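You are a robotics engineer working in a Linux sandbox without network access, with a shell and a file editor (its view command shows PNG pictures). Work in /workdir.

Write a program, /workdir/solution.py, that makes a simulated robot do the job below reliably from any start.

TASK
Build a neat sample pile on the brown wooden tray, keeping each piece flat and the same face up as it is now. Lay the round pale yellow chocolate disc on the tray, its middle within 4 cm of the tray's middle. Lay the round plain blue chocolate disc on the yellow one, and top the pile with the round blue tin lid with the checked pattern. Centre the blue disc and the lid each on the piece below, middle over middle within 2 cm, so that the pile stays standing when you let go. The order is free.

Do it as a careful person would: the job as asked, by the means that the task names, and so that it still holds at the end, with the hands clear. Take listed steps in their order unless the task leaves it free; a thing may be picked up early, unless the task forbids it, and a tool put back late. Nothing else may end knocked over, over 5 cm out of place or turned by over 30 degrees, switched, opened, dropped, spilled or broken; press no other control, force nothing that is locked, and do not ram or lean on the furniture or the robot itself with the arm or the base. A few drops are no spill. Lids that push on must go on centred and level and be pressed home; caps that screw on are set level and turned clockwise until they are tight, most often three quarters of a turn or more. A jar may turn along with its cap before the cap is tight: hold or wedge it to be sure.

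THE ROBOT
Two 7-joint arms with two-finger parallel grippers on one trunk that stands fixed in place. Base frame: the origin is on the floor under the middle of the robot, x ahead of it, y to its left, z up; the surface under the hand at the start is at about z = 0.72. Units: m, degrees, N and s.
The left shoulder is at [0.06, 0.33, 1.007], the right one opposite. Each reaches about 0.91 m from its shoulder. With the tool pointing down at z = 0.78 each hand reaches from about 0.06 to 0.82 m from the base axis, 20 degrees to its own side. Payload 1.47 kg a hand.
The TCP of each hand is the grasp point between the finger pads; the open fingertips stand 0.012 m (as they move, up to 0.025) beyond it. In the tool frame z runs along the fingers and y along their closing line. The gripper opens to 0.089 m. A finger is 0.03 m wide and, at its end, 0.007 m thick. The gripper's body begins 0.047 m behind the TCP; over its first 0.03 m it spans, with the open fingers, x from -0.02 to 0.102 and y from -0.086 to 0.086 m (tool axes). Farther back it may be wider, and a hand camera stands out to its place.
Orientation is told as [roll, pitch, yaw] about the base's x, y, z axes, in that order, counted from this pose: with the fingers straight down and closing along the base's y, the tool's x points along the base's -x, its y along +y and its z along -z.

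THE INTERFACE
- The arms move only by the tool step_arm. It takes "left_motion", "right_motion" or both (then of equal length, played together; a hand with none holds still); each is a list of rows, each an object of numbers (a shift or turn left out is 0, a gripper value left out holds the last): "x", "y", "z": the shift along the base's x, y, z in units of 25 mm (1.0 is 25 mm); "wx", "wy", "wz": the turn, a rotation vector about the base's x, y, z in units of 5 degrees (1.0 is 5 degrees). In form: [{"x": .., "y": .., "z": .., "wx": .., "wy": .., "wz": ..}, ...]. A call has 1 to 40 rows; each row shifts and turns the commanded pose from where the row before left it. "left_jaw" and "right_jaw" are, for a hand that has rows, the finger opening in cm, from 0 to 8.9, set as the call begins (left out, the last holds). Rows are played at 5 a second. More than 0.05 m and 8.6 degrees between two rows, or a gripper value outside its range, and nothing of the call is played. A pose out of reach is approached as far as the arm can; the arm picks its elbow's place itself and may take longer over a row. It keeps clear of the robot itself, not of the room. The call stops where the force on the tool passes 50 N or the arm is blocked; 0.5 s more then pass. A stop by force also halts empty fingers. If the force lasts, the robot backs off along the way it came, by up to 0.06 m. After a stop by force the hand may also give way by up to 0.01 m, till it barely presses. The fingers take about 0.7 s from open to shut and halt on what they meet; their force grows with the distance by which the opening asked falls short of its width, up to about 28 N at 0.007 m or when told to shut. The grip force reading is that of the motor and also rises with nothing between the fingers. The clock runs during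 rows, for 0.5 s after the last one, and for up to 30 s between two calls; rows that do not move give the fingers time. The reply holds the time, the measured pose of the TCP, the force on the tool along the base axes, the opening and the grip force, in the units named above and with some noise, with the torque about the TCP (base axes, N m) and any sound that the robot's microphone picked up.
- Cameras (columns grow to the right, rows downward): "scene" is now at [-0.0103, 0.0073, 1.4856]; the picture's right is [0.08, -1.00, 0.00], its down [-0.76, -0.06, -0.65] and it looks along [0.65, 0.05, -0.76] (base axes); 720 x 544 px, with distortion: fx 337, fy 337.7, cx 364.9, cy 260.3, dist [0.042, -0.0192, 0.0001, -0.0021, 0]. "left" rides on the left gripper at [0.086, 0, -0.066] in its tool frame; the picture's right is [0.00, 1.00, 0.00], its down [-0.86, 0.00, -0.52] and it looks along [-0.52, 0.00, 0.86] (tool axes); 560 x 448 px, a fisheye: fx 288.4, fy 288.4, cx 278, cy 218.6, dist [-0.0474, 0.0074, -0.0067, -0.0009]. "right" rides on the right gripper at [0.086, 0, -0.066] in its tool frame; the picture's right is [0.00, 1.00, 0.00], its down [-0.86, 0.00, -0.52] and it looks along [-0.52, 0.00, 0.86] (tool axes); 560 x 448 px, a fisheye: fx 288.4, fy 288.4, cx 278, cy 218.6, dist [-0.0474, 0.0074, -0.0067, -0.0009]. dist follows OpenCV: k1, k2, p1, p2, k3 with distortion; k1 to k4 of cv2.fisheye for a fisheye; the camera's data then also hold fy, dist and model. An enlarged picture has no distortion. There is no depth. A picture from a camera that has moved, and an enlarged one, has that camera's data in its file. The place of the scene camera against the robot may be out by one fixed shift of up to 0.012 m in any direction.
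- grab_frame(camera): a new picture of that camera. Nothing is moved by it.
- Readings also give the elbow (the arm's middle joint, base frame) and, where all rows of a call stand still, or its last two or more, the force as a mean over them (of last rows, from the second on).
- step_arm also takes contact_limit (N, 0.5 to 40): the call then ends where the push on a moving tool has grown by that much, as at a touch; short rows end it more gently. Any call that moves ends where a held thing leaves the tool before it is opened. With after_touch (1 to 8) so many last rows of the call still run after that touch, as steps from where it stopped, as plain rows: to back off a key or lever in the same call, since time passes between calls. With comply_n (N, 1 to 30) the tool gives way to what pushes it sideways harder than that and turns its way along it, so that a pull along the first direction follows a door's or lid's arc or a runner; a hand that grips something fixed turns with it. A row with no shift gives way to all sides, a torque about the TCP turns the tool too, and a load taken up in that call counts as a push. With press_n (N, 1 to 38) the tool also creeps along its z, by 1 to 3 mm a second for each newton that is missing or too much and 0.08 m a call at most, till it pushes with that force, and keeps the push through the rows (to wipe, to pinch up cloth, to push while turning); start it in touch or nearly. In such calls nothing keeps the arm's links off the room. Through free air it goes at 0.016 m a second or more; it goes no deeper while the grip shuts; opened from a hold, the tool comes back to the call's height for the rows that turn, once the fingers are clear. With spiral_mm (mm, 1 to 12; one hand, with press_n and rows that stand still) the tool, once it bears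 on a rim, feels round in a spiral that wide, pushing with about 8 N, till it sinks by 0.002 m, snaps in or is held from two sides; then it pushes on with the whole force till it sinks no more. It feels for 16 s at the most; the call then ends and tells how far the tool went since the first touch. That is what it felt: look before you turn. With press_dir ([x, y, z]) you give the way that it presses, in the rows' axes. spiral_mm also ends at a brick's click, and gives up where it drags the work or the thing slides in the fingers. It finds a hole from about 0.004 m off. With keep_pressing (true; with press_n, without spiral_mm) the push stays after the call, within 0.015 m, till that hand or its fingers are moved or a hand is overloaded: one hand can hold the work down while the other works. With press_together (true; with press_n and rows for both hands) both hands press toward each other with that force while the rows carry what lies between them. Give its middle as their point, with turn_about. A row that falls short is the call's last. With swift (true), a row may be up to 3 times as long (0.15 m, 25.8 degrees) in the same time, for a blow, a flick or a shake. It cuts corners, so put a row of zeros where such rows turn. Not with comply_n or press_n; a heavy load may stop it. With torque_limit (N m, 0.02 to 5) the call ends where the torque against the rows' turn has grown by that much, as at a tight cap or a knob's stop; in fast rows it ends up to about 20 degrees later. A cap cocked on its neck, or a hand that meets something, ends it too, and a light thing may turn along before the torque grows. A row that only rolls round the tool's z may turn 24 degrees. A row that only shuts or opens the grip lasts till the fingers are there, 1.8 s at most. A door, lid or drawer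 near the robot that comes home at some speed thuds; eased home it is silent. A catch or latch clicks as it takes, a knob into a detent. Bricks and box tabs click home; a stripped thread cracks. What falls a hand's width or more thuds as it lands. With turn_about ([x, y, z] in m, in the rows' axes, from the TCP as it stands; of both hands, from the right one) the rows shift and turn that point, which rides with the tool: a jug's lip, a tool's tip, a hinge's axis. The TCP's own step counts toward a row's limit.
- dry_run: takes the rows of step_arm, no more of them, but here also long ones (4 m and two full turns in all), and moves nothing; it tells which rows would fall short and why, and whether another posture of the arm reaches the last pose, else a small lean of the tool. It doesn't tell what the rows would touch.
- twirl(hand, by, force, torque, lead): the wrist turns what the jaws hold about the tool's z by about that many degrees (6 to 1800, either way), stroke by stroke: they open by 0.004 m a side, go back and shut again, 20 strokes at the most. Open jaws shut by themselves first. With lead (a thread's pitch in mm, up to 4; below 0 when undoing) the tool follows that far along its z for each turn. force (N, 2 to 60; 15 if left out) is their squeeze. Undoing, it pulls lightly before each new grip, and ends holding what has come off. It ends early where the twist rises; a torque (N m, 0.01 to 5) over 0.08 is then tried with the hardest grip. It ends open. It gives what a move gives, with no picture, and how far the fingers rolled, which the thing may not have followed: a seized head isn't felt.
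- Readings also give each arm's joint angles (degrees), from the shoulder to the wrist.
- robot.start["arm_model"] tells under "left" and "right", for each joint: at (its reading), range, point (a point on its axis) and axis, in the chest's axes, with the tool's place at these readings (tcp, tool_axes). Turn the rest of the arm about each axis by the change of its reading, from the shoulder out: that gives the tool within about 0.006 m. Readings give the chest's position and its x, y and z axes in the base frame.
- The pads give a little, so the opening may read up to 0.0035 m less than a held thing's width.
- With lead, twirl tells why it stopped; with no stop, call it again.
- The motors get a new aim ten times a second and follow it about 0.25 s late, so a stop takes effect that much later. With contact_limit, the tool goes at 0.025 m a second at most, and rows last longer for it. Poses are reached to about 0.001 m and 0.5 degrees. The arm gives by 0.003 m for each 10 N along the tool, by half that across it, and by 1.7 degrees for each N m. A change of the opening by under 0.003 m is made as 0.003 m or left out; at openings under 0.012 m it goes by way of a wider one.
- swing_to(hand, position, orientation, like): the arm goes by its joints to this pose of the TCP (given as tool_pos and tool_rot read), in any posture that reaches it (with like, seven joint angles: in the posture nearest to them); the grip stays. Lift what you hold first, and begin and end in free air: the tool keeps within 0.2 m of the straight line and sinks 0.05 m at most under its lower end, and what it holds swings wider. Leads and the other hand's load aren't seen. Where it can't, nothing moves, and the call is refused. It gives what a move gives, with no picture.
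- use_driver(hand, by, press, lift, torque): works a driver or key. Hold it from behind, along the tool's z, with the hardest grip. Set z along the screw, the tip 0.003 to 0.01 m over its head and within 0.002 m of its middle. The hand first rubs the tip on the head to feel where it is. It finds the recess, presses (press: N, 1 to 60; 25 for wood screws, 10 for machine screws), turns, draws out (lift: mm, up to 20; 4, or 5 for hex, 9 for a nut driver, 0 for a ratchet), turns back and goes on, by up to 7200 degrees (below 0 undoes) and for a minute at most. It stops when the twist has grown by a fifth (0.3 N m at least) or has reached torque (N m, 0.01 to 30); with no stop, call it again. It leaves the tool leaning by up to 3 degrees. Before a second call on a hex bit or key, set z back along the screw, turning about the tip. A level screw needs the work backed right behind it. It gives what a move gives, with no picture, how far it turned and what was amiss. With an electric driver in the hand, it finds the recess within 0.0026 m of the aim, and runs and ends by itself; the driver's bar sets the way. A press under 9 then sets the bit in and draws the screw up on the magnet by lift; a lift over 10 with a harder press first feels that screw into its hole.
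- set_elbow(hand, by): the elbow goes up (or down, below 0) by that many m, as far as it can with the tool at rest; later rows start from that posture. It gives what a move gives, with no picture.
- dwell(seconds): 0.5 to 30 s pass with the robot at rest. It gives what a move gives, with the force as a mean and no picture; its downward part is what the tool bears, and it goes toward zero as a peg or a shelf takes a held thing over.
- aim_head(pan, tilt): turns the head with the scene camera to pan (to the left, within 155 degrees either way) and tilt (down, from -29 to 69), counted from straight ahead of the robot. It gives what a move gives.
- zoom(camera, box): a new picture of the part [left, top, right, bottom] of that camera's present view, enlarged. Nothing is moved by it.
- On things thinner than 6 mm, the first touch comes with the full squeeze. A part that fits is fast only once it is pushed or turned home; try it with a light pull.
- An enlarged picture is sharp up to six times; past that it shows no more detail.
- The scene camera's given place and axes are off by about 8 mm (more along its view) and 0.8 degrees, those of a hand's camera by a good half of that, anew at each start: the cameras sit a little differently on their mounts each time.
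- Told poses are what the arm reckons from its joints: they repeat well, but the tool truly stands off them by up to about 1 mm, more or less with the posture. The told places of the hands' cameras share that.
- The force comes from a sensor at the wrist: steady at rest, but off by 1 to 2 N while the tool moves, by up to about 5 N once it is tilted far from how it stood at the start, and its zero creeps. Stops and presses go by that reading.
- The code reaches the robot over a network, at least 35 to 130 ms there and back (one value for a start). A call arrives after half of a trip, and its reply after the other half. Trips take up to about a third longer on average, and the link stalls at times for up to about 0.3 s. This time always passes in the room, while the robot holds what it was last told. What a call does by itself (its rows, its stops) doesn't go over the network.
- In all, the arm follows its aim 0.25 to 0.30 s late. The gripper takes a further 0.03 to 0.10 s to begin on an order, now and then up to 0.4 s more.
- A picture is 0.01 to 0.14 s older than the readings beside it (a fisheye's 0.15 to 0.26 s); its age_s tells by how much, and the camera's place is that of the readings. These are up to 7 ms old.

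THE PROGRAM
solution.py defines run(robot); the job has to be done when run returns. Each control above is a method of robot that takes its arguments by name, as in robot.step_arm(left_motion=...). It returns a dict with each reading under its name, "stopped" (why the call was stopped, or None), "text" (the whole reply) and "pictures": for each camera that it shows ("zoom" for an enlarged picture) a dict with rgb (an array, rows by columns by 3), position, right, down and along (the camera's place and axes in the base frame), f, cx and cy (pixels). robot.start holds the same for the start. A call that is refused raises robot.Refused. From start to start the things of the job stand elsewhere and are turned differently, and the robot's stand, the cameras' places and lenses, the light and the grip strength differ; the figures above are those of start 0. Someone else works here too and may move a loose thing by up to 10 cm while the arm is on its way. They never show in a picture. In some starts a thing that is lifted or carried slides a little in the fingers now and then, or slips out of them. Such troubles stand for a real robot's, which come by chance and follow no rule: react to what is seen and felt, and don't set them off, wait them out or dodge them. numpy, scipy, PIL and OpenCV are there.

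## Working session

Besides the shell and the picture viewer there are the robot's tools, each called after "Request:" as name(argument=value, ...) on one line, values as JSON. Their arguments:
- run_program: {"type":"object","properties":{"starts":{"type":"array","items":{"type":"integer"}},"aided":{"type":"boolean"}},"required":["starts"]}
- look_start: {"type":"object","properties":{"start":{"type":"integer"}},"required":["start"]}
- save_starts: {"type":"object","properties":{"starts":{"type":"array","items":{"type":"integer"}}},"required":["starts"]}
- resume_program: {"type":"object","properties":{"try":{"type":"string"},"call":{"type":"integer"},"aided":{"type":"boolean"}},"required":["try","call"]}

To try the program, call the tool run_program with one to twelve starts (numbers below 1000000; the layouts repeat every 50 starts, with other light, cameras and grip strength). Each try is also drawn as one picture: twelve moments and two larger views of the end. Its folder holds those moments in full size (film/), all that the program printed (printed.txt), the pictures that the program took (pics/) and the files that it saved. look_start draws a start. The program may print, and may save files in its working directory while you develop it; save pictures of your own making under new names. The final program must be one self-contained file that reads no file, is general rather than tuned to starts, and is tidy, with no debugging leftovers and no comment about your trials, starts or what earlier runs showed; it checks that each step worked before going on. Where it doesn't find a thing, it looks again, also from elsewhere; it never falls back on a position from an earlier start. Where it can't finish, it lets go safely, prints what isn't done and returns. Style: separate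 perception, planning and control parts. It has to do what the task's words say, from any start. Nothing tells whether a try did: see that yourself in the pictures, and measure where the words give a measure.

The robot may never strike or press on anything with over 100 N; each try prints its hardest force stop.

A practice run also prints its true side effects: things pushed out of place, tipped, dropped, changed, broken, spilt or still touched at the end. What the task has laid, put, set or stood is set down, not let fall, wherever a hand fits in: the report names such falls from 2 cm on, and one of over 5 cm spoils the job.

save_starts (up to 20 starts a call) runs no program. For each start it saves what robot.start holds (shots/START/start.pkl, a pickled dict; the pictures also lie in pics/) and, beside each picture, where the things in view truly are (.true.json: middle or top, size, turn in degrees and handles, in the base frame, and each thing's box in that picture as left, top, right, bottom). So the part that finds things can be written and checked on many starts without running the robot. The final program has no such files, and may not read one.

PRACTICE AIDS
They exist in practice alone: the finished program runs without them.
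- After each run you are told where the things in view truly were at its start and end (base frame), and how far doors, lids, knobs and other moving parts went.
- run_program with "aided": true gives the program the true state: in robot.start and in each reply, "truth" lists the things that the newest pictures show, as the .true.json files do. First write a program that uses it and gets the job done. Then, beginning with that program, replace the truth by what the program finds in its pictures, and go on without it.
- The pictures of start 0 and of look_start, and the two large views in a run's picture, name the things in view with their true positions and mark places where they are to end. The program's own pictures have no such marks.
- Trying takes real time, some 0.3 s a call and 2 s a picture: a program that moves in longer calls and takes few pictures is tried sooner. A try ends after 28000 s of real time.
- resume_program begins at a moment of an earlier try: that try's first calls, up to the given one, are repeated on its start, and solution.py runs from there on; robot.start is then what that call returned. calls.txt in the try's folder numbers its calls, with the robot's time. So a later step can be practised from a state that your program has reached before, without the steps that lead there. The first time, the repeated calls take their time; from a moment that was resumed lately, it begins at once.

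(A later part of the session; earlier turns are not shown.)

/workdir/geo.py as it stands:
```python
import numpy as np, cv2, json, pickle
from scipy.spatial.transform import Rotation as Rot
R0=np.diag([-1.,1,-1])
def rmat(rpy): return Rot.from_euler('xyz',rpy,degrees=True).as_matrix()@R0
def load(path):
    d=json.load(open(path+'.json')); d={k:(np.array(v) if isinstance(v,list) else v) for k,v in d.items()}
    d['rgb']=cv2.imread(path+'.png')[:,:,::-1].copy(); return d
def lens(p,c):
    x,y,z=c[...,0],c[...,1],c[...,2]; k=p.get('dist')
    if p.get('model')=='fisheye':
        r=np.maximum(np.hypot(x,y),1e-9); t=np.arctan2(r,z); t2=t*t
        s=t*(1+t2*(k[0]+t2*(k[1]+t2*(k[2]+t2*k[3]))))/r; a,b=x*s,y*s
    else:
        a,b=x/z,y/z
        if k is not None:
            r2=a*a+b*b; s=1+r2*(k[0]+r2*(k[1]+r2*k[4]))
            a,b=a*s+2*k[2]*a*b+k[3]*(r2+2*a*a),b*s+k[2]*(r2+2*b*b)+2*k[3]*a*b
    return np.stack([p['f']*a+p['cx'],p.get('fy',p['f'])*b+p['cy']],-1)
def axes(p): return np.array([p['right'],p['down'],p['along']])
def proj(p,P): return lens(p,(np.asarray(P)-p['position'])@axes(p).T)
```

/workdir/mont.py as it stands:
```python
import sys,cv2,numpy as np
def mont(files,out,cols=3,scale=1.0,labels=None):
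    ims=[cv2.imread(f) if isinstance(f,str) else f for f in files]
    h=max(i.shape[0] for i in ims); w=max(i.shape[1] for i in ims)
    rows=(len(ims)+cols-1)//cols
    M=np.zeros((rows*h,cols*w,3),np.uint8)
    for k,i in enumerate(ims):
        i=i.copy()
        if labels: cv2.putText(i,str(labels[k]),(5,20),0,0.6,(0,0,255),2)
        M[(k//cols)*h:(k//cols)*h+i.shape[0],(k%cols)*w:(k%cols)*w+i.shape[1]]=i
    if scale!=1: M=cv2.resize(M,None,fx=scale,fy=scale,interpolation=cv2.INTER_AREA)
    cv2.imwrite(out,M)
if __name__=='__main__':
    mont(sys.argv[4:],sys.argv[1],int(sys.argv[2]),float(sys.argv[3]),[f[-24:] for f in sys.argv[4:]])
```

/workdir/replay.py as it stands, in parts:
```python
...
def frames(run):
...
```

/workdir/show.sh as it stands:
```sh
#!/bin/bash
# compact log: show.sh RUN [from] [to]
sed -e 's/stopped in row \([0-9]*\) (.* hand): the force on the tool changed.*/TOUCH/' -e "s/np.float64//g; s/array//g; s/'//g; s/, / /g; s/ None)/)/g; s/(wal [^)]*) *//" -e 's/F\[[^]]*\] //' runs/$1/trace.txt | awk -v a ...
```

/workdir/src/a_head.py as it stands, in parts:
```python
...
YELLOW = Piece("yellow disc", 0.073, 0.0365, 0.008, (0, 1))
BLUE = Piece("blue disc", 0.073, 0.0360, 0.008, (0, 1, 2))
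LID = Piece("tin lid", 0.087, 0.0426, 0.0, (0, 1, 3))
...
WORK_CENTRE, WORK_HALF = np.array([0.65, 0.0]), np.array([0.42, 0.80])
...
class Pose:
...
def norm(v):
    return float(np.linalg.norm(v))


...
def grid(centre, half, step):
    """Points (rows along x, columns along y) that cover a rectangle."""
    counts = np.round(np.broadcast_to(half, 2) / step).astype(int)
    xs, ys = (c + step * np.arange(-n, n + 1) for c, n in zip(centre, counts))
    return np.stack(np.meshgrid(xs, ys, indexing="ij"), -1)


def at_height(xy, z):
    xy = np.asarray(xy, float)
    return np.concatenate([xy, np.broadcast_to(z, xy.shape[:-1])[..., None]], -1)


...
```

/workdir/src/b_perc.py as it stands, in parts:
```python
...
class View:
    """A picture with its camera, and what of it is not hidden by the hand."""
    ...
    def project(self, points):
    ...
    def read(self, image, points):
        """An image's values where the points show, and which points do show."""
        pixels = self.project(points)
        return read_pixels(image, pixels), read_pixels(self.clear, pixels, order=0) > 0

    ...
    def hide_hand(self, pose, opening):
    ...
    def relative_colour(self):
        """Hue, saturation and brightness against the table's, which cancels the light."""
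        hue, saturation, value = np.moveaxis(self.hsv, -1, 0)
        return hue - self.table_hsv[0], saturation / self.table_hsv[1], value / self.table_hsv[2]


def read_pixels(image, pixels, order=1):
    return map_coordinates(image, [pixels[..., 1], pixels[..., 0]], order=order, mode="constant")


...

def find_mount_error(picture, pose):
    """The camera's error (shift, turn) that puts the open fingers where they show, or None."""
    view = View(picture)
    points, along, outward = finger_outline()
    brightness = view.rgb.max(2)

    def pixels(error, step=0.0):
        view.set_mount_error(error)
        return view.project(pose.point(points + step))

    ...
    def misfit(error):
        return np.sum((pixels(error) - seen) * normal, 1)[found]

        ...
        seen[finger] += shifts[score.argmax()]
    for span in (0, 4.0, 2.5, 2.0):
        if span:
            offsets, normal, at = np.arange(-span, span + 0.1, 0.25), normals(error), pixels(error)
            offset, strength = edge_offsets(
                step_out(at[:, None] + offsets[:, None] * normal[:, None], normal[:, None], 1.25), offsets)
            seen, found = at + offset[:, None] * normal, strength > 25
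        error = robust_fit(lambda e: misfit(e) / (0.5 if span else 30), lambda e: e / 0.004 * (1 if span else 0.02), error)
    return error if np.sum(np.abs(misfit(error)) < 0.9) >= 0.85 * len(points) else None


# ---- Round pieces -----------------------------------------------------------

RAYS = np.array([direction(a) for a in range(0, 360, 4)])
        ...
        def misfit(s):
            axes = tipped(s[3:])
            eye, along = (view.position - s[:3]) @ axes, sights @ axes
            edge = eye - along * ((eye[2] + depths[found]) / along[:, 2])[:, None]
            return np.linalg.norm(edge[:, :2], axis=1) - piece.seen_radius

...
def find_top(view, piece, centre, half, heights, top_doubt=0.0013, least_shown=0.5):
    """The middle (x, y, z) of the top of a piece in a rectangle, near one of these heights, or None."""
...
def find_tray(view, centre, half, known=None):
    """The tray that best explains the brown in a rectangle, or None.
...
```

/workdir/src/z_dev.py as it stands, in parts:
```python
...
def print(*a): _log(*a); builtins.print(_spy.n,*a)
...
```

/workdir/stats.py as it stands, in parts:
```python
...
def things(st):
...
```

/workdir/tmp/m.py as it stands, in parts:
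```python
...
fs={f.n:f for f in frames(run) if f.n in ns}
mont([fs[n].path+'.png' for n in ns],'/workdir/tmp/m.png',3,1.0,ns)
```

```bash
cd /workdir && cat stats.py | head -30; cat > t_perc.py <<'E'
import sys,time,pickle,json,os
from replay import *
from stats import things
from geo import rmat
from multiprocessing import Pool
def views(st):
    d=pickle.load(open(f'shots/{st}/start.pkl','rb'))
    for cam in('scene','left','right'):
        p=d['pictures'][cam]
        if cam=='scene': v=View(p)
        else:
            pose=Pose(np.array(d[cam+'_tool_pos']),rmat(d[cam+'_tool_rot'])); e=find_mount_error(p,pose)
            v=View(p,e) if e is not None else View(p); v.hide_hand(pose,0.089); v.cal=e is not None
        yield cam,v
def one(st):
    T=things(st); line=f'{st:3d}'; out=[]
    for cam,v in views(st):
        line+=' |'+('' if getattr(v,'cal',True) else 'nocal')
        for pc,k in((YELLOW,'yellow'),(BLUE,'blue'),(LID,'lid')):
            r=find_top(v,pc,WORK_CENTRE,WORK_HALF,[0.73],0.0003)
            e=None if r is None else int(norm(r[:2]-T[k])*1000)
            shown=v.read(v.clear,at_height(T[k],0.73)+0.037*RAYS)[1].mean()
            out.append((st,cam,k,e,shown))
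            line+=' %s%4s'%(k[0],'-' if r is None else e)
        r=find_tray(v,WORK_CENTRE,WORK_HALF)
        e=None if r is None else int(norm(r.xy-T['tray'])*1000)
        out.append((st,cam,'tray',e,1))
        line+=' T %4s'%('-' if r is None else e)
    return line,out
STARTS=sorted(int(s) for s in os.listdir('shots'))
if __name__=='__main__':
    res=Pool(2).map(one,STARTS); pickle.dump(res,open('tmp/perc.pkl','wb'))
    A=sum((o for l,o in res),[])
    for cam in('scene','left','right'):
        for k in('yellow','blue','lid','tray'):
            a=[x for x in A if x[1]==cam and x[2]==k]
            print(cam,k,'found',sum(x[3] is not None and x[3]<45 for x in a),'false',[(x[0],x[3]) for x in a if x[3] is not None and x[3]>=45],'missed',[x[0] for x in a if x[3] is None and x[4]>0.8 and (k!='tray' or cam=='scene')])
    print('nocal',sum(l.count('nocal') for l,o in res))
E
time python3 t_perc.py
```

```text
from geo import *
np.set_printoptions(suppress=True,linewidth=170,precision=2)
def things(st):
    th={}
    for c in('scene','left','right'):
        for t in json.load(open(f'/workdir/shots/{st}/pics/000_{c}.true.json'))['things']:
            th[(t['name'],tuple(t.get('centre',t.get('top'))[:2]))]=t
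    ds=sorted([k[1] for k in th if k[0]=='chocolate disc'],key=lambda p:p[1])
    o={'yellow':ds[0],'blue':ds[1],'lid':[k[1] for k in th if k[0]=='tin lid'][0]}
    for k,t in th.items():
        if k[0]=='walnut tray': o['tray']=k[1]; o['tray_yaw']=t['yaw']
    return o
def ortho(p,c,half,step,z):
    g=np.arange(-half,half+1e-9,step); X,Y=np.meshgrid(c[0]+g,c[1]+g,indexing='ij')
    uv=proj(p,np.stack([X,Y,np.full_like(X,z)],-1)).astype(np.float32)
    return cv2.remap(p['rgb'],uv[...,0],uv[...,1],cv2.INTER_LINEAR)
if __name__=='__main__':
    rows=[]
    for cam in('scene','left','right'):
        for name,half in(('yellow',.07),('blue',.07),('lid',.07),('tray',.18)):
            row=[]
            for st in range(30):
                d=pickle.load(open(f'/workdir/shots/{st}/start.pkl','rb')); p=d['pictures'][cam]; T=things(st)
                row.append(cv2.resize(ortho(p,T[name],half,half/30,0.73),(60,60)))
            rows.append(np.hstack(row))
    cv2.imwrite('/workdir/tmp/a.png',np.vstack(rows)[:,:,::-1])
scene yellow found 98 false [(111, 406)] missed [9, 10, 24, 27, 29, 77, 79, 124, 127, 129, 169]
scene blue found 100 false [] missed [1, 2, 23, 67, 73, 101, 102, 151, 152, 167]
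scene lid found 108 false [] missed [122, 123]
scene tray found 110 false [] missed []
left yellow found 78 false [] missed []
left blue found 110 false [] missed []
left lid found 106 false [] missed []
left tray found 63 false [(14, 306), (104, 390)] missed []
right yellow found 96 false [] missed [122]
right blue found 81 false [(2, 381), (60, 234)] missed []
right lid found 98 false [] missed [60]
right tray found 75 false [(18, 345), (25, 379), (53, 409), (100, 299), (129, 373), (151, 374), (153, 412), (159, 380)] missed []
nocal 25
real	3m15.143s
user	6m2.753s
sys	0m8.412s
```

```bash
cd /workdir && cat > tmp/d2.py <<'E'
import sys; sys.path.insert(0,'/workdir')
import os; os.chdir('/workdir')
from t_perc import *
def col(st):
    T=things(st); d=pickle.load(open(f'shots/{st}/start.pkl','rb')); out=[]
    for cam in('scene','left','right'):
        v=View(d['pictures'][cam])
        r=find_top(v,YELLOW,np.array(T['yellow']),0.04,[0.73],0.0003)
        if r is None: continue
        px=v.project(at_height(grid(r[:2],0.018,0.004).reshape(-1,2),0.73))
        disc=np.median(np.stack([read_pixels(v.rgb[...,c],px) for c in range(3)],-1),0)
        sp=grid((0.75,0.1),(0.3,0.35),0.004).reshape(-1,2)
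        sp=sp[np.min([np.linalg.norm(sp-T[k],axis=1) for k in('yellow','blue','lid')],0)>0.09]
        px=v.project(at_height(sp,0.72)); sh=read_pixels(v.clear,px,0)>0
        rgb=np.stack([read_pixels(v.rgb[...,c],px) for c in range(3)],-1)[sh]
        h,s,val=[read_pixels(x,px)[sh] for x in v.relative_colour()]
        g=(s<0.55)&(val>0.98)&(rgb[:,0]>=rgb[:,2])
        gl=np.median(rgb[g],0) if g.sum()>60 else np.full(3,np.nan)
        tb=np.median(rgb[(abs(h)<4)&(s>0.85)&(val>0.8)],0)
        out.append((st,cam,disc,gl,tb,v.table_hsv))
    return out
R_=sum(Pool(2).map(col,STARTS),[]); pickle.dump(R_,open('tmp/col.pkl','wb'))
E
python3 tmp/d2.py; python3 - <<'E'
import pickle,numpy as np,cv2
np.set_printoptions(suppress=True,precision=2,linewidth=200)
R=pickle.load(open('/workdir/tmp/col.pkl','rb'))
def hsv(c): return cv2.cvtColor(np.float32(c).reshape(1,1,3)/255,cv2.COLOR_RGB2HSV).ravel()
rows=[]
for st,cam,d,g,t,th in R:
    a=hsv(d); b=hsv(g) if np.isfinite(g[0]) else np.full(3,np.nan)
    rows.append((a[1]/th[1],st,cam,d.round(),g.round(),t.round(),a[0]-th[0],b[0]-th[0],b[1]/th[1],a[2]/th[2]))
rows.sort(key=lambda r:r[0])
for r in rows[:25]+rows[25::12]: print('%.2f'%r[0],*r[1:6],'hue d %.0f g %.0f  gs %.2f v %.2f'%r[6:])
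print('glare with yellow hue')
for r in sorted([r for r in rows if r[7]>3],key=lambda r:-r[8])[:25]: print('%.2f'%r[0],*r[1:6],'hue d %.0f g %.0f  gs %.2f v %.2f'%r[6:])
E
```

```text
0.14 21 left [255. 255. 234.] [255. 254. 249.] [254. 208. 105.] hue d 19 g 14  gs 0.03 v 1.01
0.20 74 left [254. 254. 223.] [254. 254. 248.] [236. 188.  92.] hue d 20 g 14  gs 0.04 v 1.09
0.20 2 left [254. 254. 225.] [255. 254. 247.] [254. 216. 114.] hue d 18 g 14  gs 0.06 v 1.00
0.21 168 left [255. 255. 222.] [255. 255. 247.] [255. 221. 104.] hue d 14 g 12  gs 0.05 v 1.00
0.21 26 right [207. 216. 190.] [181. 167. 146.] [172. 143.  78.] hue d 40 g -6  gs 0.34 v 1.23
0.24 14 right [254. 254. 215.] [254. 253. 239.] [253. 198.  95.] hue d 20 g 16  gs 0.10 v 1.01
0.27 162 right [255. 255. 213.] [254. 242. 211.] [254. 202.  99.] hue d 20 g 4  gs 0.27 v 1.01
0.28 60 right [233. 238. 200.] [nan nan nan] [197. 162.  90.] hue d 29 g nan  gs nan v 1.19
0.28 116 scene [192. 197. 163.] [209. 197. 184.] [165. 133.  63.] hue d 29 g -9  gs 0.19 v 1.18
0.29 10 right [254. 255. 213.] [nan nan nan] [233. 191. 105.] hue d 21 g nan  gs nan v 1.08
0.29 116 left [221. 228. 189.] [245. 237. 228.] [193. 159.  83.] hue d 30 g -7  gs 0.12 v 1.19
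0.30 154 left [230. 228. 191.] [236. 228. 221.] [221. 176.  97.] hue d 19 g -10  gs 0.11 v 1.06
0.30 154 scene [255. 255. 209.] [255. 253. 245.] [241. 186.  95.] hue d 23 g 13  gs 0.06 v 1.08
0.30 19 left [255. 255. 206.] [255. 254. 240.] [247. 189.  91.] hue d 22 g 19  gs 0.09 v 1.04
0.30 23 right [255. 255. 205.] [255. 254. 244.] [253. 194.  90.] hue d 21 g 19  gs 0.06 v 1.01
0.30 23 scene [255. 255. 203.] [255. 254. 246.] [254. 188.  83.] hue d 23 g 16  gs 0.05 v 1.01
0.30 59 left [255. 255. 205.] [255. 254. 245.] [227. 178.  84.] hue d 20 g 15  gs 0.06 v 1.14
0.30 23 left [236. 236. 193.] [242. 235. 224.] [222. 177.  89.] hue d 20 g -3  gs 0.12 v 1.07
0.31 115 scene [218. 241. 200.] [218. 220. 195.] [197. 173.  90.] hue d 47 g 17  gs 0.21 v 1.25
0.31 70 right [231. 238. 192.] [239. 231. 215.] [192. 158.  78.] hue d 27 g -2  gs 0.17 v 1.27
0.31 74 scene [199. 211. 169.] [206. 200. 177.] [167. 140.  65.] hue d 33 g 4  gs 0.23 v 1.30
0.31 103 right [254. 253. 204.] [254. 251. 241.] [245. 191.  94.] hue d 20 g 6  gs 0.08 v 1.06
0.32 123 scene [254. 254. 202.] [254. 253. 240.] [219. 172.  76.] hue d 20 g 12  gs 0.09 v 1.17
0.32 111 left [255. 255. 206.] [255. 254. 243.] [255. 203. 103.] hue d 21 g 19  gs 0.07 v 1.00
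0.32 169 left [222. 215. 178.] [236. 223. 224.] [204. 156.  78.] hue d 13 g 320  gs 0.08 v 1.10
0.32 110 left [230. 243. 199.] [236. 232. 208.] [213. 180.  93.] hue d 35 g 8  gs 0.21 v 1.15
0.34 76 left [195. 192. 156.] [205. 197. 192.] [193. 152.  80.] hue d 18 g -16  gs 0.11 v 1.02
0.35 52 left [254. 255. 199.] [254. 251. 239.] [238. 186.  91.] hue d 21 g 10  gs 0.10 v 1.09
0.36 14 scene [240. 243. 188.] [253. 249. 233.] [210. 169.  77.] hue d 21 g 7  gs 0.12 v 1.19
0.36 7 scene [236. 236. 186.] [251. 244. 234.] [225. 181.  93.] hue d 20 g -5  gs 0.11 v 1.06
0.37 109 left [216. 218. 166.] [241. 236. 221.] [184. 148.  67.] hue d 21 g 4  gs 0.13 v 1.19
0.38 122 left [236. 225. 180.] [241. 226. 215.] [227. 172.  85.] hue d 12 g -10  gs 0.17 v 1.07
0.38 169 right [235. 232. 177.] [246. 238. 222.] [216. 170.  80.] hue d 17 g 2  gs 0.15 v 1.12
0.39 71 scene [237. 233. 178.] [245. 232. 212.] [211. 165.  77.] hue d 16 g -3  gs 0.22 v 1.14
0.39 22 right [226. 225. 167.] [242. 235. 218.] [204. 162.  75.] hue d 18 g 2  gs 0.15 v 1.15
0.40 108 right [217. 209. 160.] [232. 215. 199.] [190. 145.  66.] hue d 13 g -10  gs 0.21 v 1.16
0.41 64 scene [219. 209. 162.] [243. 227. 217.] [197. 149.  72.] hue d 12 g -13  gs 0.17 v 1.13
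0.41 118 scene [215. 205. 156.] [235. 216. 199.] [194. 146.  64.] hue d 12 g -9  gs 0.23 v 1.11
0.42 54 right [254. 245. 187.] [254. 247. 228.] [242. 187.  93.] hue d 14 g 6  gs 0.16 v 1.06
0.42 72 left [238. 236. 172.] [254. 247. 225.] [216. 170.  76.] hue d 18 g 5  gs 0.17 v 1.10
0.43 63 scene [215. 204. 151.] [243. 221. 203.] [199. 149.  61.] hue d 11 g -10  gs 0.23 v 1.12
0.43 104 right [227. 219. 163.] [240. 226. 207.] [207. 159.  73.] hue d 14 g -4  gs 0.21 v 1.11
0.44 67 scene [216. 205. 151.] [239. 218. 203.] [200. 150.  65.] hue d 12 g -13  gs 0.22 v 1.10
0.45 150 left [224. 213. 155.] [238. 221. 199.] [197. 148.  62.] hue d 11 g -5  gs 0.24 v 1.15
0.46 61 right [228. 216. 153.] [254. 238. 213.] [205. 155.  62.] hue d 12 g -2  gs 0.23 v 1.15
0.48 56 left [255. 236. 181.] [255. 236. 215.] [250. 186. 100.] hue d 11 g -2  gs 0.26 v 1.02
glare with yellow hue
0.27 162 right [255. 255. 213.] [254. 242. 211.] [254. 202.  99.] hue d 20 g 4  gs 0.27 v 1.01
0.45 64 left [255. 247. 179.] [254. 241. 210.] [224. 171.  78.] hue d 16 g 4  gs 0.27 v 1.16
0.41 55 right [255. 246. 186.] [254. 243. 214.] [230. 174.  81.] hue d 15 g 6  gs 0.24 v 1.14
0.31 74 scene [199. 211. 169.] [206. 200. 177.] [167. 140.  65.] hue d 33 g 4  gs 0.23 v 1.30
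0.31 115 scene [218. 241. 200.] [218. 220. 195.] [197. 173.  90.] hue d 47 g 17  gs 0.21 v 1.25
0.45 78 right [250. 241. 176.] [254. 247. 219.] [223. 172.  80.] hue d 14 g 10  gs 0.21 v 1.13
0.32 110 left [230. 243. 199.] [236. 232. 208.] [213. 180.  93.] hue d 35 g 8  gs 0.21 v 1.15
0.32 13 left [219. 232. 185.] [227. 222. 199.] [185. 156.  76.] hue d 32 g 5  gs 0.20 v 1.28
0.38 11 scene [255. 253. 190.] [255. 246. 222.] [254. 191.  89.] hue d 21 g 8  gs 0.20 v 1.02
0.45 73 scene [254. 240. 176.] [254. 243. 221.] [231. 168.  72.] hue d 13 g 4  gs 0.19 v 1.13
0.46 11 left [198. 188. 140.] [255. 250. 224.] [232. 178.  87.] hue d 12 g 12  gs 0.19 v 0.81
0.42 120 right [255. 252. 179.] [255. 252. 221.] [226. 173.  67.] hue d 18 g 15  gs 0.19 v 1.14
0.48 157 scene [243. 228. 160.] [254. 248. 221.] [223. 167.  66.] hue d 11 g 9  gs 0.18 v 1.12
0.40 0 scene [246. 237. 178.] [254. 247. 223.] [208. 158.  64.] hue d 13 g 7  gs 0.18 v 1.20
0.42 72 left [238. 236. 172.] [254. 247. 225.] [216. 170.  76.] hue d 18 g 5  gs 0.17 v 1.10
0.43 58 right [245. 235. 174.] [255. 247. 227.] [223. 171.  77.] hue d 13 g 5  gs 0.16 v 1.13
0.39 105 scene [242. 239. 183.] [252. 245. 226.] [235. 185.  88.] hue d 17 g 4  gs 0.16 v 1.04
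0.42 54 right [254. 245. 187.] [254. 247. 228.] [242. 187.  93.] hue d 14 g 6  gs 0.16 v 1.06
0.35 2 right [250. 254. 203.] [254. 248. 230.] [238. 196. 103.] hue d 24 g 5  gs 0.16 v 1.08
0.38 56 scene [252. 248. 193.] [254. 247. 231.] [238. 189.  94.] hue d 17 g 4  gs 0.15 v 1.06
0.43 8 scene [230. 222. 164.] [255. 250. 229.] [206. 158.  68.] hue d 14 g 10  gs 0.15 v 1.13
0.46 16 right [244. 226. 162.] [255. 252. 228.] [227. 168.  68.] hue d 10 g 16  gs 0.14 v 1.11
0.42 11 right [255. 250. 186.] [255. 254. 232.] [252. 190.  94.] hue d 19 g 20  gs 0.14 v 1.01
0.41 160 scene [254. 249. 187.] [254. 250. 231.] [222. 172.  78.] hue d 16 g 10  gs 0.14 v 1.15
0.45 66 scene [255. 240. 181.] [255. 249. 232.] [252. 190.  92.] hue d 12 g 9  gs 0.14 v 1.02
```

```bash
cd /workdir && cat > tmp/d3.py <<'E'
import sys; sys.path.insert(0,'/workdir')
from replay import *
from mont import mont
src=open('/workdir/src/b_perc.py').read()
i=src.index('def find_mount_error'); j=src.index('# ---- Round pieces')
code=src[i:j].replace('find_mount_error','fme').replace("    return error if np.sum","    global DBG; DBG=(seen,found,misfit(error),pixels(error),error)\n    return error if np.sum")
exec(code)
ims=[];lab=[]
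for run,ns in (('009_start8',(9,12,15,18,24,26)),('009_start14',(9,12,15))):
    for f in frames(run):
        if f.n in ns:
            e=fme(f.pic,f.pose); seen,found,mis,px,err=DBG
            print(run,f.n,e is not None,'found',found.mean().round(2),'inl',(np.sum(abs(mis)<0.9)/len(found)).round(2),(err*1000).round(1))
            im=cv2.resize(cv2.imread(f.path+'.png')[260:420,70:490],None,fx=3,fy=3,interpolation=cv2.INTER_CUBIC)
            ok=np.zeros(len(found),bool); ok[found]=abs(mis)<0.9
            for p,a,b in zip(px,found,ok): cv2.circle(im,(int((p[0]-70+.5)*3),int((p[1]-260+.5)*3)),2,(0,255,0) if b else (0,0,255) if a else (255,0,255),-1)
            ims.append(im); lab.append(f.n)
mont(ims[:4],'/workdir/tmp/m.png',1,1.0,lab)
E
python3 tmp/d3.py
```

```text
009_start8 9 False found 0.77 inl 0.77 [ 4.4 -3.9  6.5  0.5  6.1  6.6]
009_start8 12 False found 0.17 inl 0.14 [ 8.5 -1.4  2.2  0.2  1.1 -0.1]
009_start8 15 False found 0.8 inl 0.8 [ 4.7 -3.3  6.6  0.9  6.   7.3]
009_start8 18 False found 0.76 inl 0.76 [ 4.5 -3.4  6.6  1.3  5.   6.5]
009_start8 24 False found 0.17 inl 0.11 [ 10.   -0.3 -12.3  -0.2   0.9   1.3]
009_start8 26 False found 0.23 inl 0.21 [ 4.5  0.4  0.2 -1.3  2.7  0.9]
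009_start14 9 False found 0.74 inl 0.71 [ 4.6  4.8  1.3  0.1  1.9 -2.1]
009_start14 12 False found 0.83 inl 0.82 [ 4.1  4.5  1.1  0.   2.6 -3.4]
009_start14 15 False found 0.89 inl 0.83 [ 3.7  4.5  1.1 -1.2  4.4 -2. ]
```

View /workdir/tmp/m.png

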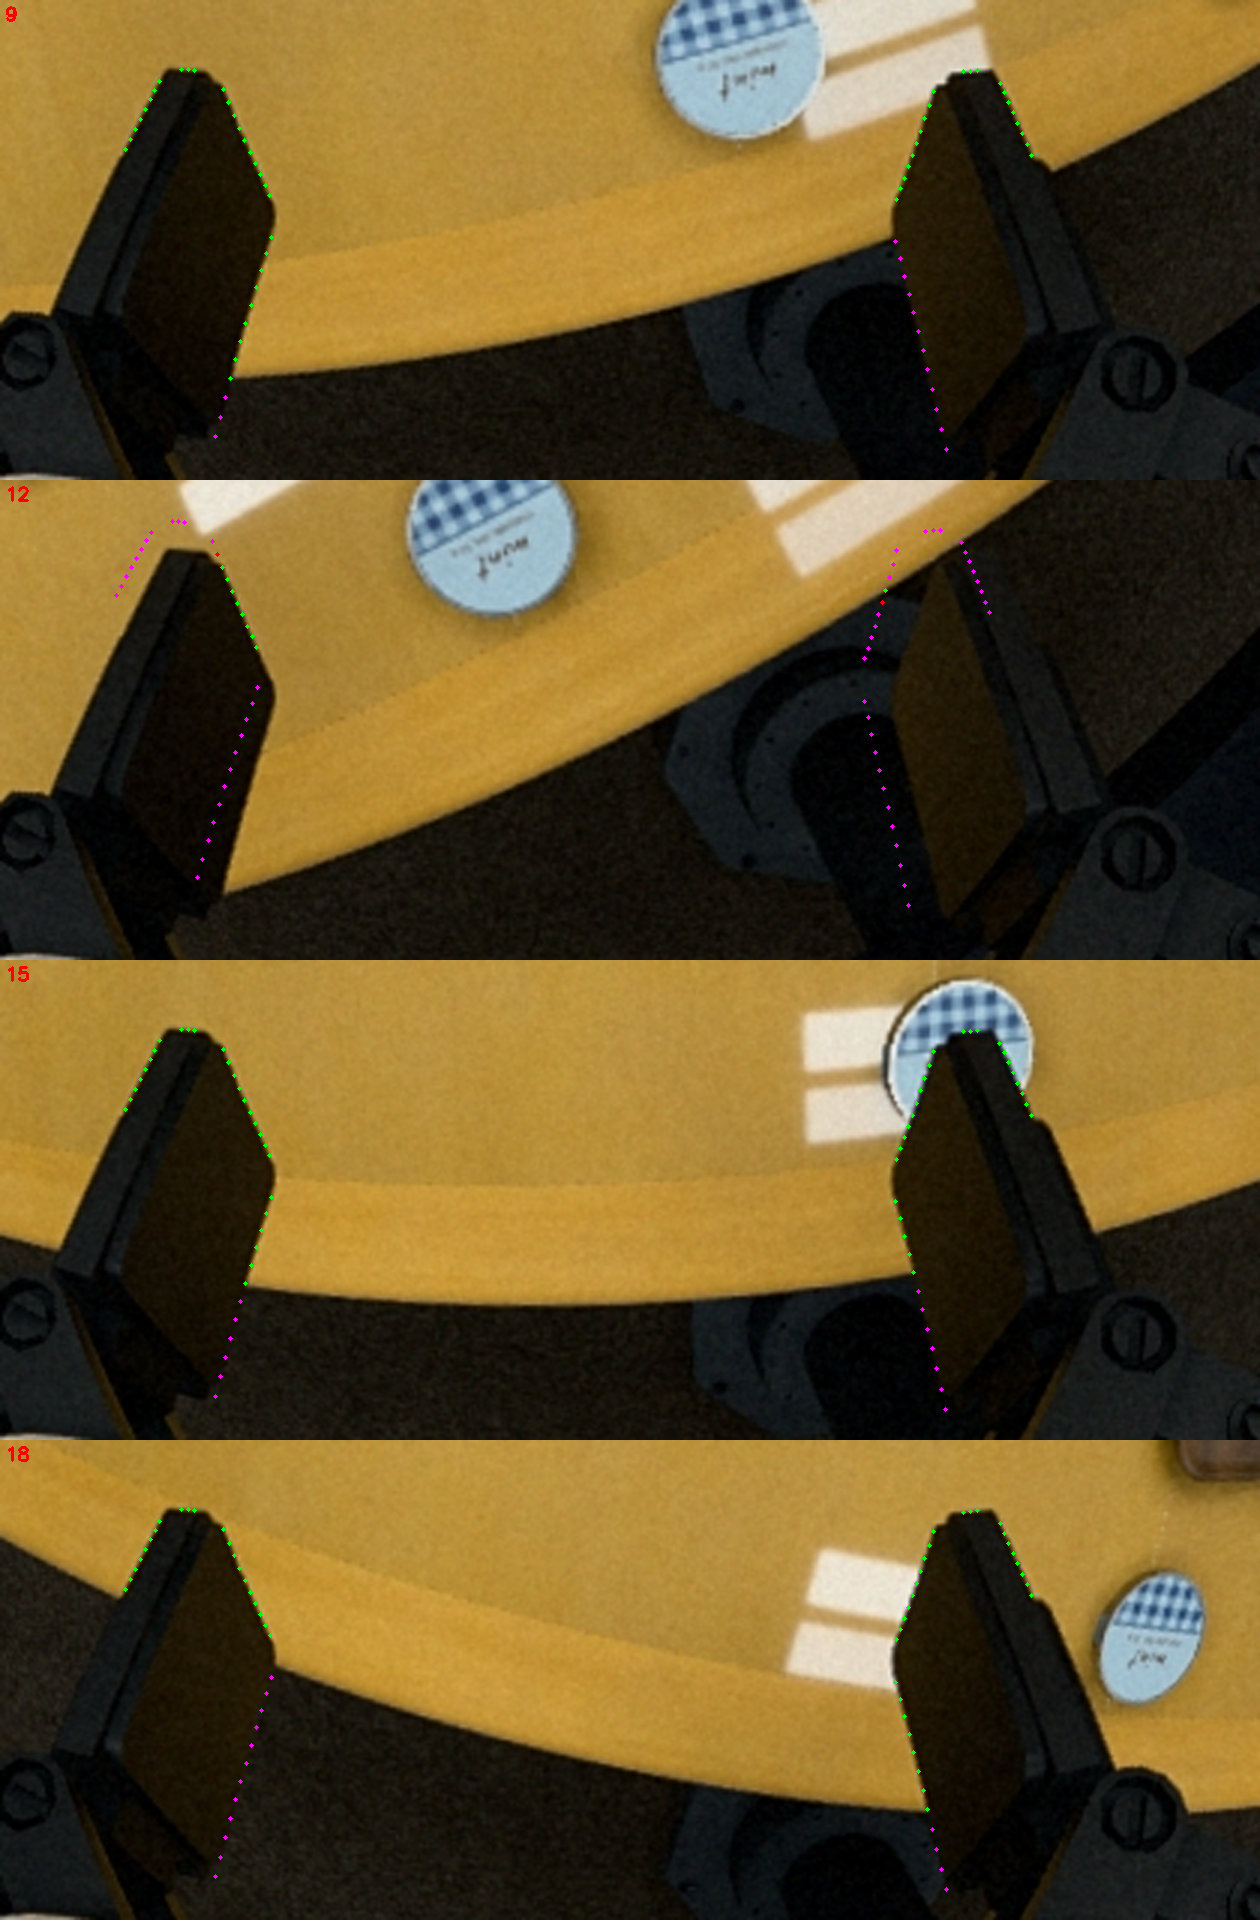

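```bash
cd /workdir && ./show.sh 009_start8 118 150 330; ./show.sh 009_start8 178 198 330; ./show.sh 009_start19 24 47 260
```

```text
118 t270.8 l [take] [0.4449 -0.2744 0.7839] [0.1 20.0 162.8] op 0.0887 0.0 j[44 55 25 73 -47 47 70] 
    plan_move yellow disc right lean 30 turn 40 -> [0.78  0.036] L1
119 t279.5 l [park travel] [0.3207 0.6958 1.0502] [0.2 9.9 -125.4] op 0.0887 0.2 j[-43 -13 -9 120 -2 63 2] 
120 t280.5 l [park travel] [0.3182 0.6983 1.0501] [0.1 9.9 -125.0] op 0.0887 0.0 j[-44 -13 -9 120 -2 63 2] 
121 t285.3 r [look_at travel] [0.5053 -0.2653 1.0501] [0.0 10.1 -171.8] op 0.0887 0.0 j[-32 -17 35 120 12 64 -9] 
122 t288.3 r [look_at travel] [0.3943 -0.282 0.8283] [0.0 29.8 -171.8] op 0.0887 0.0 j[31 -15 -7 173 52 -12 -38] 
123 PIC right (cho [0.441 -0.28 0.725] 0) (cho [0.753 0.306 0.725] 0) (tin [0.541 0.083 0.725] 0)
    find_top yellow disc [ 0.4407 -0.2791  0.7289]
    plan_move yellow disc right lean 25 turn 20 -> [0.78  0.036] L1
124 t290.8 r [look_at travel] [0.3965 -0.3021 0.7891] [0.0 25.0 -152.6] op 0.0887 0.0 j[66 -15 -66 172 16 -8 -45] 
125 PIC right (cho [0.441 -0.28 0.725] 0) (cho [0.753 0.306 0.725] 0) (tin [0.541 0.083 0.725] 0)
    find_top yellow disc [ 0.4406 -0.2795  0.7284]
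126 t294.0 r [take straddle] [0.4434 -0.2778 0.7542] [0.0 25.0 -152.6] op 0.0887 0.1 j[128 -20 -122 162 21 -17 -48] 
127 t295.6 r [take straddle set_jaw] [0.4434 -0.2778 0.7542] [0.0 25.0 -152.1] op 0.0829 0.1 j[127 -20 -121 162 20 -16 -48] 
128 t299.8 r [take straddle feel_down] [0.4434 -0.2782 0.7393] [0.0 25.0 -152.6] op 0.0829 0.5 j[133 -24 -127 161 22 -20 -50] TOUCH
129 t301.8 r [take straddle] [0.4431 -0.2778 0.7436] [0.0 25.0 -152.1] op 0.0829 0.0 j[131 -23 -125 161 21 -19 -50] 
130 PIC right (cho [0.441 -0.28 0.725] 0) (cho [0.753 0.306 0.725] 0) (tin [0.541 0.083 0.725] 0)
    find_top yellow disc [ 0.4408 -0.2793  0.7292]
131 t303.6 r [take grip set_jaw] [0.4431 -0.2778 0.7439] [0.1 25.0 -152.1] op 0.0713 23.7 j[131 -23 -125 161 21 -19 -50] 
132 t306.4 r [take] [0.4438 -0.2778 0.7759] [0.0 25.0 -152.1] op 0.0713 24.0 j[114 -15 -108 163 18 -11 -44] 
133 t314.9 r [line_up carry] [0.7065 -0.0009 0.7755] [0.3 25.3 -152.8] op 0.0713 23.6 j[172 -63 -131 80 -69 37 36] 
134 PIC right (cho [0.704 -0.002 0.757] 0) (cho [0.753 0.306 0.725] 0) (tin [0.541 0.083 0.725] 0)
    find_top yellow disc [ 0.7045 -0.0022  0.7612]
    find_tray [0.778 0.028] 6.0 d0.008
135 t317.1 r [deliver carry] [0.7602 0.025 0.7757] [0.0 24.9 -153.4] op 0.0713 23.8 j[175 -94 -89 56 -105 66 27]  right hand out of reach approached as far as the arm can: row 6 (row 6: joint 1 at its end (1 is at the shoulder); short by 0.011 m and 0.0 degrees)
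setback: the right hand fell short of its aim
136 t318.7 r [put_away] [0.7595 0.025 0.7767] [-0.1 24.9 -153.3] op 0.0713 23.3 j[175 -94 -89 56 -105 66 27] 
137 t324.4 r [put_away carry] [0.5324 -0.0886 0.7763] [-0.1 24.9 -152.9] op 0.0713 23.8 j[128 -88 -94 129 -111 70 54] 
138 t326.0 r [lower] [0.5335 -0.0885 0.7761] [-0.2 24.9 -152.9] op 0.0713 23.6 j[128 -88 -94 128 -111 70 54] 
139 t333.5 r [put_away lower feel_down] [0.5337 -0.0884 0.7441] [-0.1 24.9 -152.9] op 0.0713 24.0 j[129 -90 -98 127 -116 67 55] TOUCH
140 t334.7 r [put_away lower check_load] [0.5337 -0.0885 0.7441] [-0.1 25.0 -152.9] op 0.0713 23.3 j[129 -90 -98 127 -116 67 55] 
141 t336.3 r [leave release set_jaw] [0.5337 -0.0885 0.7441] [-0.1 25.0 -152.9] op 0.0887 0.1 j[129 -90 -98 127 -116 67 55] 
142 t338.7 r [leave] [0.5336 -0.0886 0.7561] [-0.1 25.0 -152.9] op 0.0887 0.1 j[129 -89 -97 128 -114 68 55] 
143 t340.5 r [leave] [0.5335 -0.0889 0.7757] [-0.1 25.0 -152.9] op 0.0887 0.1 j[128 -87 -94 128 -111 69 54] 
144 t344.1 r [recover let_go] [0.5336 -0.0886 0.8258] [-0.1 25.0 -152.9] op 0.0887 0.1 j[128 -85 -88 129 -104 72 53] 
145 t350.5 r [park travel] [0.3173 -0.699 1.0496] [0.1 10.2 125.0] op 0.0887 0.0 j[61 -86 -48 113 -77 120 52] 
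147 PIC scene (cho [0.531 -0.09 0.725] 0) (cho [0.753 0.306 0.725] 0) (tin [0.541 0.083 0.725] 0)
    find_tray [0.784 0.034] 6.0 d0.004
    find_top yellow disc [ 0.4934 -0.2269  0.73  ]
    find_top blue disc [0.7535 0.3155 0.7298]
    find_top tin lid [0.5425 0.0878 0.7301]
148 t358.4 l [inspect_tray travel] [0.4771 0.1597 1.0499] [0.2 10.2 158.0] op 0.0887 0.0 j[-4 -15 23 120 7 63 -5] 
149 t361.6 l [inspect_tray travel] [0.7365 0.0529 0.8985] [-0.5 29.8 157.5] op 0.0887 0.1 j[6 38 19 87 -24 27 15] 
150 PIC left (cho [0.531 -0.09 0.725] 0) (cho [0.753 0.306 0.725] 0) (tin [0.541 0.083 0.725] 0)
    find_tray [0.78  0.036] 6.0 d0.004
    plan_move yellow disc right lean 30 turn 0 -> [0.78  0.036] L1
178 t440.6 r [take straddle] [0.5342 -0.0878 0.7437] [-0.1 30.0 -152.9] op 0.0829 0.0 j[126 -92 -100 130 -123 66 57] 
179 PIC right (cho [0.534 -0.089 0.725] 0) (cho [0.753 0.306 0.725] 0) (tin [0.541 0.083 0.725] 0)
    find_top yellow disc [ 0.5335 -0.0883  0.7294]
180 t442.4 r [take grip set_jaw] [0.534 -0.0878 0.7441] [0.0 30.0 -152.9] op 0.0713 22.9 j[126 -92 -100 130 -123 66 57] 
181 t445.2 r [take] [0.5342 -0.0879 0.7764] [0.0 30.0 -152.9] op 0.0713 23.4 j[126 -90 -95 131 -119 67 56] 
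182 t449.6 r [line_up carry] [0.7048 -0.0019 0.7762] [-0.1 30.3 -153.2] op 0.0713 22.9 j[157 -94 -91 85 -114 63 41] 
183 PIC right (cho [0.704 -0.003 0.757] 0) (cho [0.753 0.306 0.725] 0) (tin [0.541 0.083 0.725] 0)
    find_top yellow disc [ 0.7045 -0.0021  0.7619]
    find_tray [0.776 0.026] 5.0 d0.006
184 t452.1 r [deliver carry] [0.7737 0.0323 0.7765] [-0.1 30.3 -153.2] op 0.0713 23.7 j[175 -96 -88 56 -109 60 28]  right hand out of reach approached as far as the arm can: row 8 (row 8: joint 1 at its end (1 is at the shoulder); short by 0.004 m and 0.0 degrees)
185 PIC right (cho [0.773 0.032 0.758] 0) (cho [0.753 0.306 0.725] 0) (tin [0.541 0.083 0.725] 0)
    find_top yellow disc [0.7728 0.0321 0.7622]
    find_tray [0.778 0.026] 6.0 d0.004
186 t454.2 r [lower] [0.777 0.0295 0.7769] [-0.1 30.3 -153.2] op 0.0713 23.7 j[175 -96 -88 55 -109 60 27] 
187 t461.5 r [deliver lower feel_down] [0.7801 0.0235 0.7534] [0.1 30.6 -154.1] op 0.0713 23.4 j[175 -97 -90 54 -110 58 28] TOUCH
188 t462.7 r [deliver lower check_load] [0.7803 0.0234 0.7534] [0.1 30.7 -154.1] op 0.0713 23.3 j[175 -97 -90 54 -110 57 28] 
189 t464.3 r [leave release set_jaw] [0.7803 0.0234 0.7534] [0.1 30.7 -154.1] op 0.0887 0.1 j[175 -97 -90 54 -110 57 28] 
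190 t466.7 r [leave] [0.7803 0.0233 0.7653] [0.1 30.7 -154.1] op 0.0887 0.1 j[175 -96 -89 55 -110 58 28] 
191 t468.5 r [leave] [0.7805 0.0234 0.785] [0.1 30.7 -154.1] op 0.0887 0.1 j[174 -95 -89 56 -109 60 29] 
192 t470.7 r [look_at travel] [0.7369 0.0136 0.8293] [-0.3 30.0 -153.3] op 0.0887 0.0 j[164 -90 -88 74 -107 65 35] 
193 PIC right (cho [0.78 0.023 0.734] 0) (cho [0.753 0.306 0.725] 0) (tin [0.541 0.083 0.725] 0)
    find_top yellow disc [0.7792 0.0231 0.7404]
194 t478.1 r [park travel] [0.3179 -0.6981 1.0497] [0.1 9.8 125.1] op 0.0887 0.0 j[64 -89 -45 112 -79 124 53] 
195 t483.5 l [inspect_tray travel] [0.4763 0.1594 1.0498] [-0.1 9.9 157.8] op 0.0887 0.0 j[-9 -15 28 120 8 64 -6] 
196 t486.7 l [inspect_tray travel] [0.7332 0.0557 0.8986] [0.0 30.2 157.8] op 0.0887 0.1 j[4 38 21 89 -25 26 15] 
197 PIC left (cho [0.78 0.023 0.734] 0) (cho [0.753 0.306 0.725] 0) (tin [0.541 0.083 0.725] 0)
    find_tray [0.78  0.036] 6.0 d0.003
    find_top yellow disc [0.7789 0.0309 0.7468]
    plan_move blue disc left lean 20 turn 0 -> [0.7789 0.0309] L2
198 t491.5 l [look_at travel] [0.5096 0.3211 1.05] [0.1 9.8 178.8] op 0.0887 0.0 j[-20 -14 19 120 5 63 -4] 
24 t50.3 r [look_at travel] [0.4038 -0.1616 0.8133] [-0.1 -0.3 -153.9] op 0.0888 0.1 j[-16 0 42 146 0 34 0] 
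25 PIC right (cho [0.443 -0.142 0.725] 0) (cho [0.539 0.159 0.725] 0) (tin [0.399 0.007 0.725] 0)
    find_top yellow disc [ 0.4425 -0.1428  0.7285]
26 t53.7 r [take straddle] [0.442 -0.1425 0.749] [0.3 0.0 -153.8] op 0.0888 0.1 j[-10 20 34 137 -26 27 19] 
27 t55.3 r [take straddle set_jaw] [0.442 -0.1425 0.749] [0.3 0.0 -153.8] op 0.0828 0.0 j[-10 20 34 137 -26 27 19] 
28 t59.1 r [take straddle feel_down] [0.4421 -0.1423 0.7347] [0.3 0.0 -153.8] op 0.0828 0.2 j[-8 23 32 136 -28 26 21] TOUCH
29 t61.1 r [take straddle] [0.443 -0.1433 0.7393] [-0.4 0.0 -153.8] op 0.0828 0.0 j[-10 22 33 137 -27 26 19] 
30 PIC right (cho [0.443 -0.142 0.725] 0) (cho [0.539 0.159 0.725] 0) (tin [0.399 0.007 0.725] 0)
    find_top yellow disc [ 0.4428 -0.1427  0.7292]
31 t62.9 r [take grip set_jaw] [0.4431 -0.1433 0.7397] [-0.5 0.0 -153.8] op 0.072 25.6 j[-10 22 33 137 -26 26 19] 
32 t65.7 r [take] [0.4429 -0.1435 0.7712] [-0.4 0.0 -153.8] op 0.072 24.8 j[-14 16 38 137 -19 30 14] 
33 t70.1 r [line_up carry] [0.627 -0.1052 0.7715] [0.3 0.2 -158.6] op 0.0712 23.3 j[0 44 27 91 -25 50 15] 
34 PIC right (cho [0.628 -0.105 0.756] 1) (cho [0.539 0.159 0.725] 0) (tin [0.399 0.007 0.725] 0)
    find_top yellow disc [ 0.6273 -0.1054  0.7592]
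    find_tray [ 0.706 -0.074] 107.0 d0.004
35 t73.0 r [deliver carry] [0.7056 -0.073 0.7744] [-0.1 -0.2 -158.6] op 0.0712 23.4 j[8 62 24 56 -24 65 10] 
36 PIC right (cho [0.707 -0.073 0.759] 0) (cho [0.539 0.159 0.725] 0) (tin [0.399 0.007 0.725] 0)
    find_top yellow disc [ 0.7064 -0.0729  0.7631]
    find_tray [ 0.706 -0.074] 107.0 d0.002
37 t74.9 r [lower] [0.7056 -0.0747 0.7742] [-0.1 -0.2 -158.6] op 0.0712 23.3 j[8 62 24 56 -24 65 10] 
38 t77.2 r [deliver lower feel_down] [0.7052 -0.0755 0.7638] [-0.1 -0.3 -158.6] op 0.062 0.2 j[8 63 24 57 -24 64 10] stopped in row 10 (right hand): the held thing left the tool; the commanded pose is now the measured one
39 t78.4 r [deliver lower check_load] [0.7053 -0.0754 0.764] [-0.1 -0.2 -158.6] op 0.062 0.1 j[8 63 24 57 -24 64 10] 
setback: the yellow disc slipped out of the right hand
40 t80.0 r [let_go release set_jaw] [0.7053 -0.0754 0.764] [-0.1 -0.2 -158.6] op 0.0888 0.1 j[8 63 24 57 -24 64 10] 
41 t83.6 r [recover let_go] [0.7052 -0.0754 0.8137] [-0.1 -0.2 -158.6] op 0.0888 0.0 j[8 59 25 56 -22 69 9] 
42 t90.6 r [park travel] [0.318 -0.6992 1.05] [-0.2 9.9 125.1] op 0.0888 0.1 j[-47 -13 -6 120 -1 63 1] 
44 PIC scene (cho [0.704 -0.068 0.734] 0) (cho [0.539 0.159 0.725] 0) (tin [0.399 0.007 0.725] 0)
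    find_tray [ 0.702 -0.078] 107.0 d0.003
    find_top yellow disc [ 0.7124 -0.0738  0.73  ]
    find_top blue disc [0.5417 0.1532 0.7298]
    find_top tin lid [0.3987 0.0034 0.73  ]
45 t98.6 r [inspect_tray travel] [0.479 -0.1648 1.0493] [0.4 10.0 -158.6] op 0.0888 0.1 j[-14 -16 31 120 9 63 -7] 
46 t101.6 r [inspect_tray travel] [0.6544 -0.0975 0.8991] [-0.1 29.7 -158.6] op 0.0888 0.2 j[-3 23 25 113 -25 17 18] 
47 PIC right (cho [0.704 -0.068 0.734] 0) (cho [0.539 0.159 0.725] 0) (tin [0.399 0.007 0.725] 0)
    find_tray [ 0.706 -0.074] 107.0 d0.002
    find_top yellow disc [ 0.7035 -0.0686  0.7413]
    plan_move blue disc right lean 0 turn 0 -> [ 0.7035 -0.0686] L2
```

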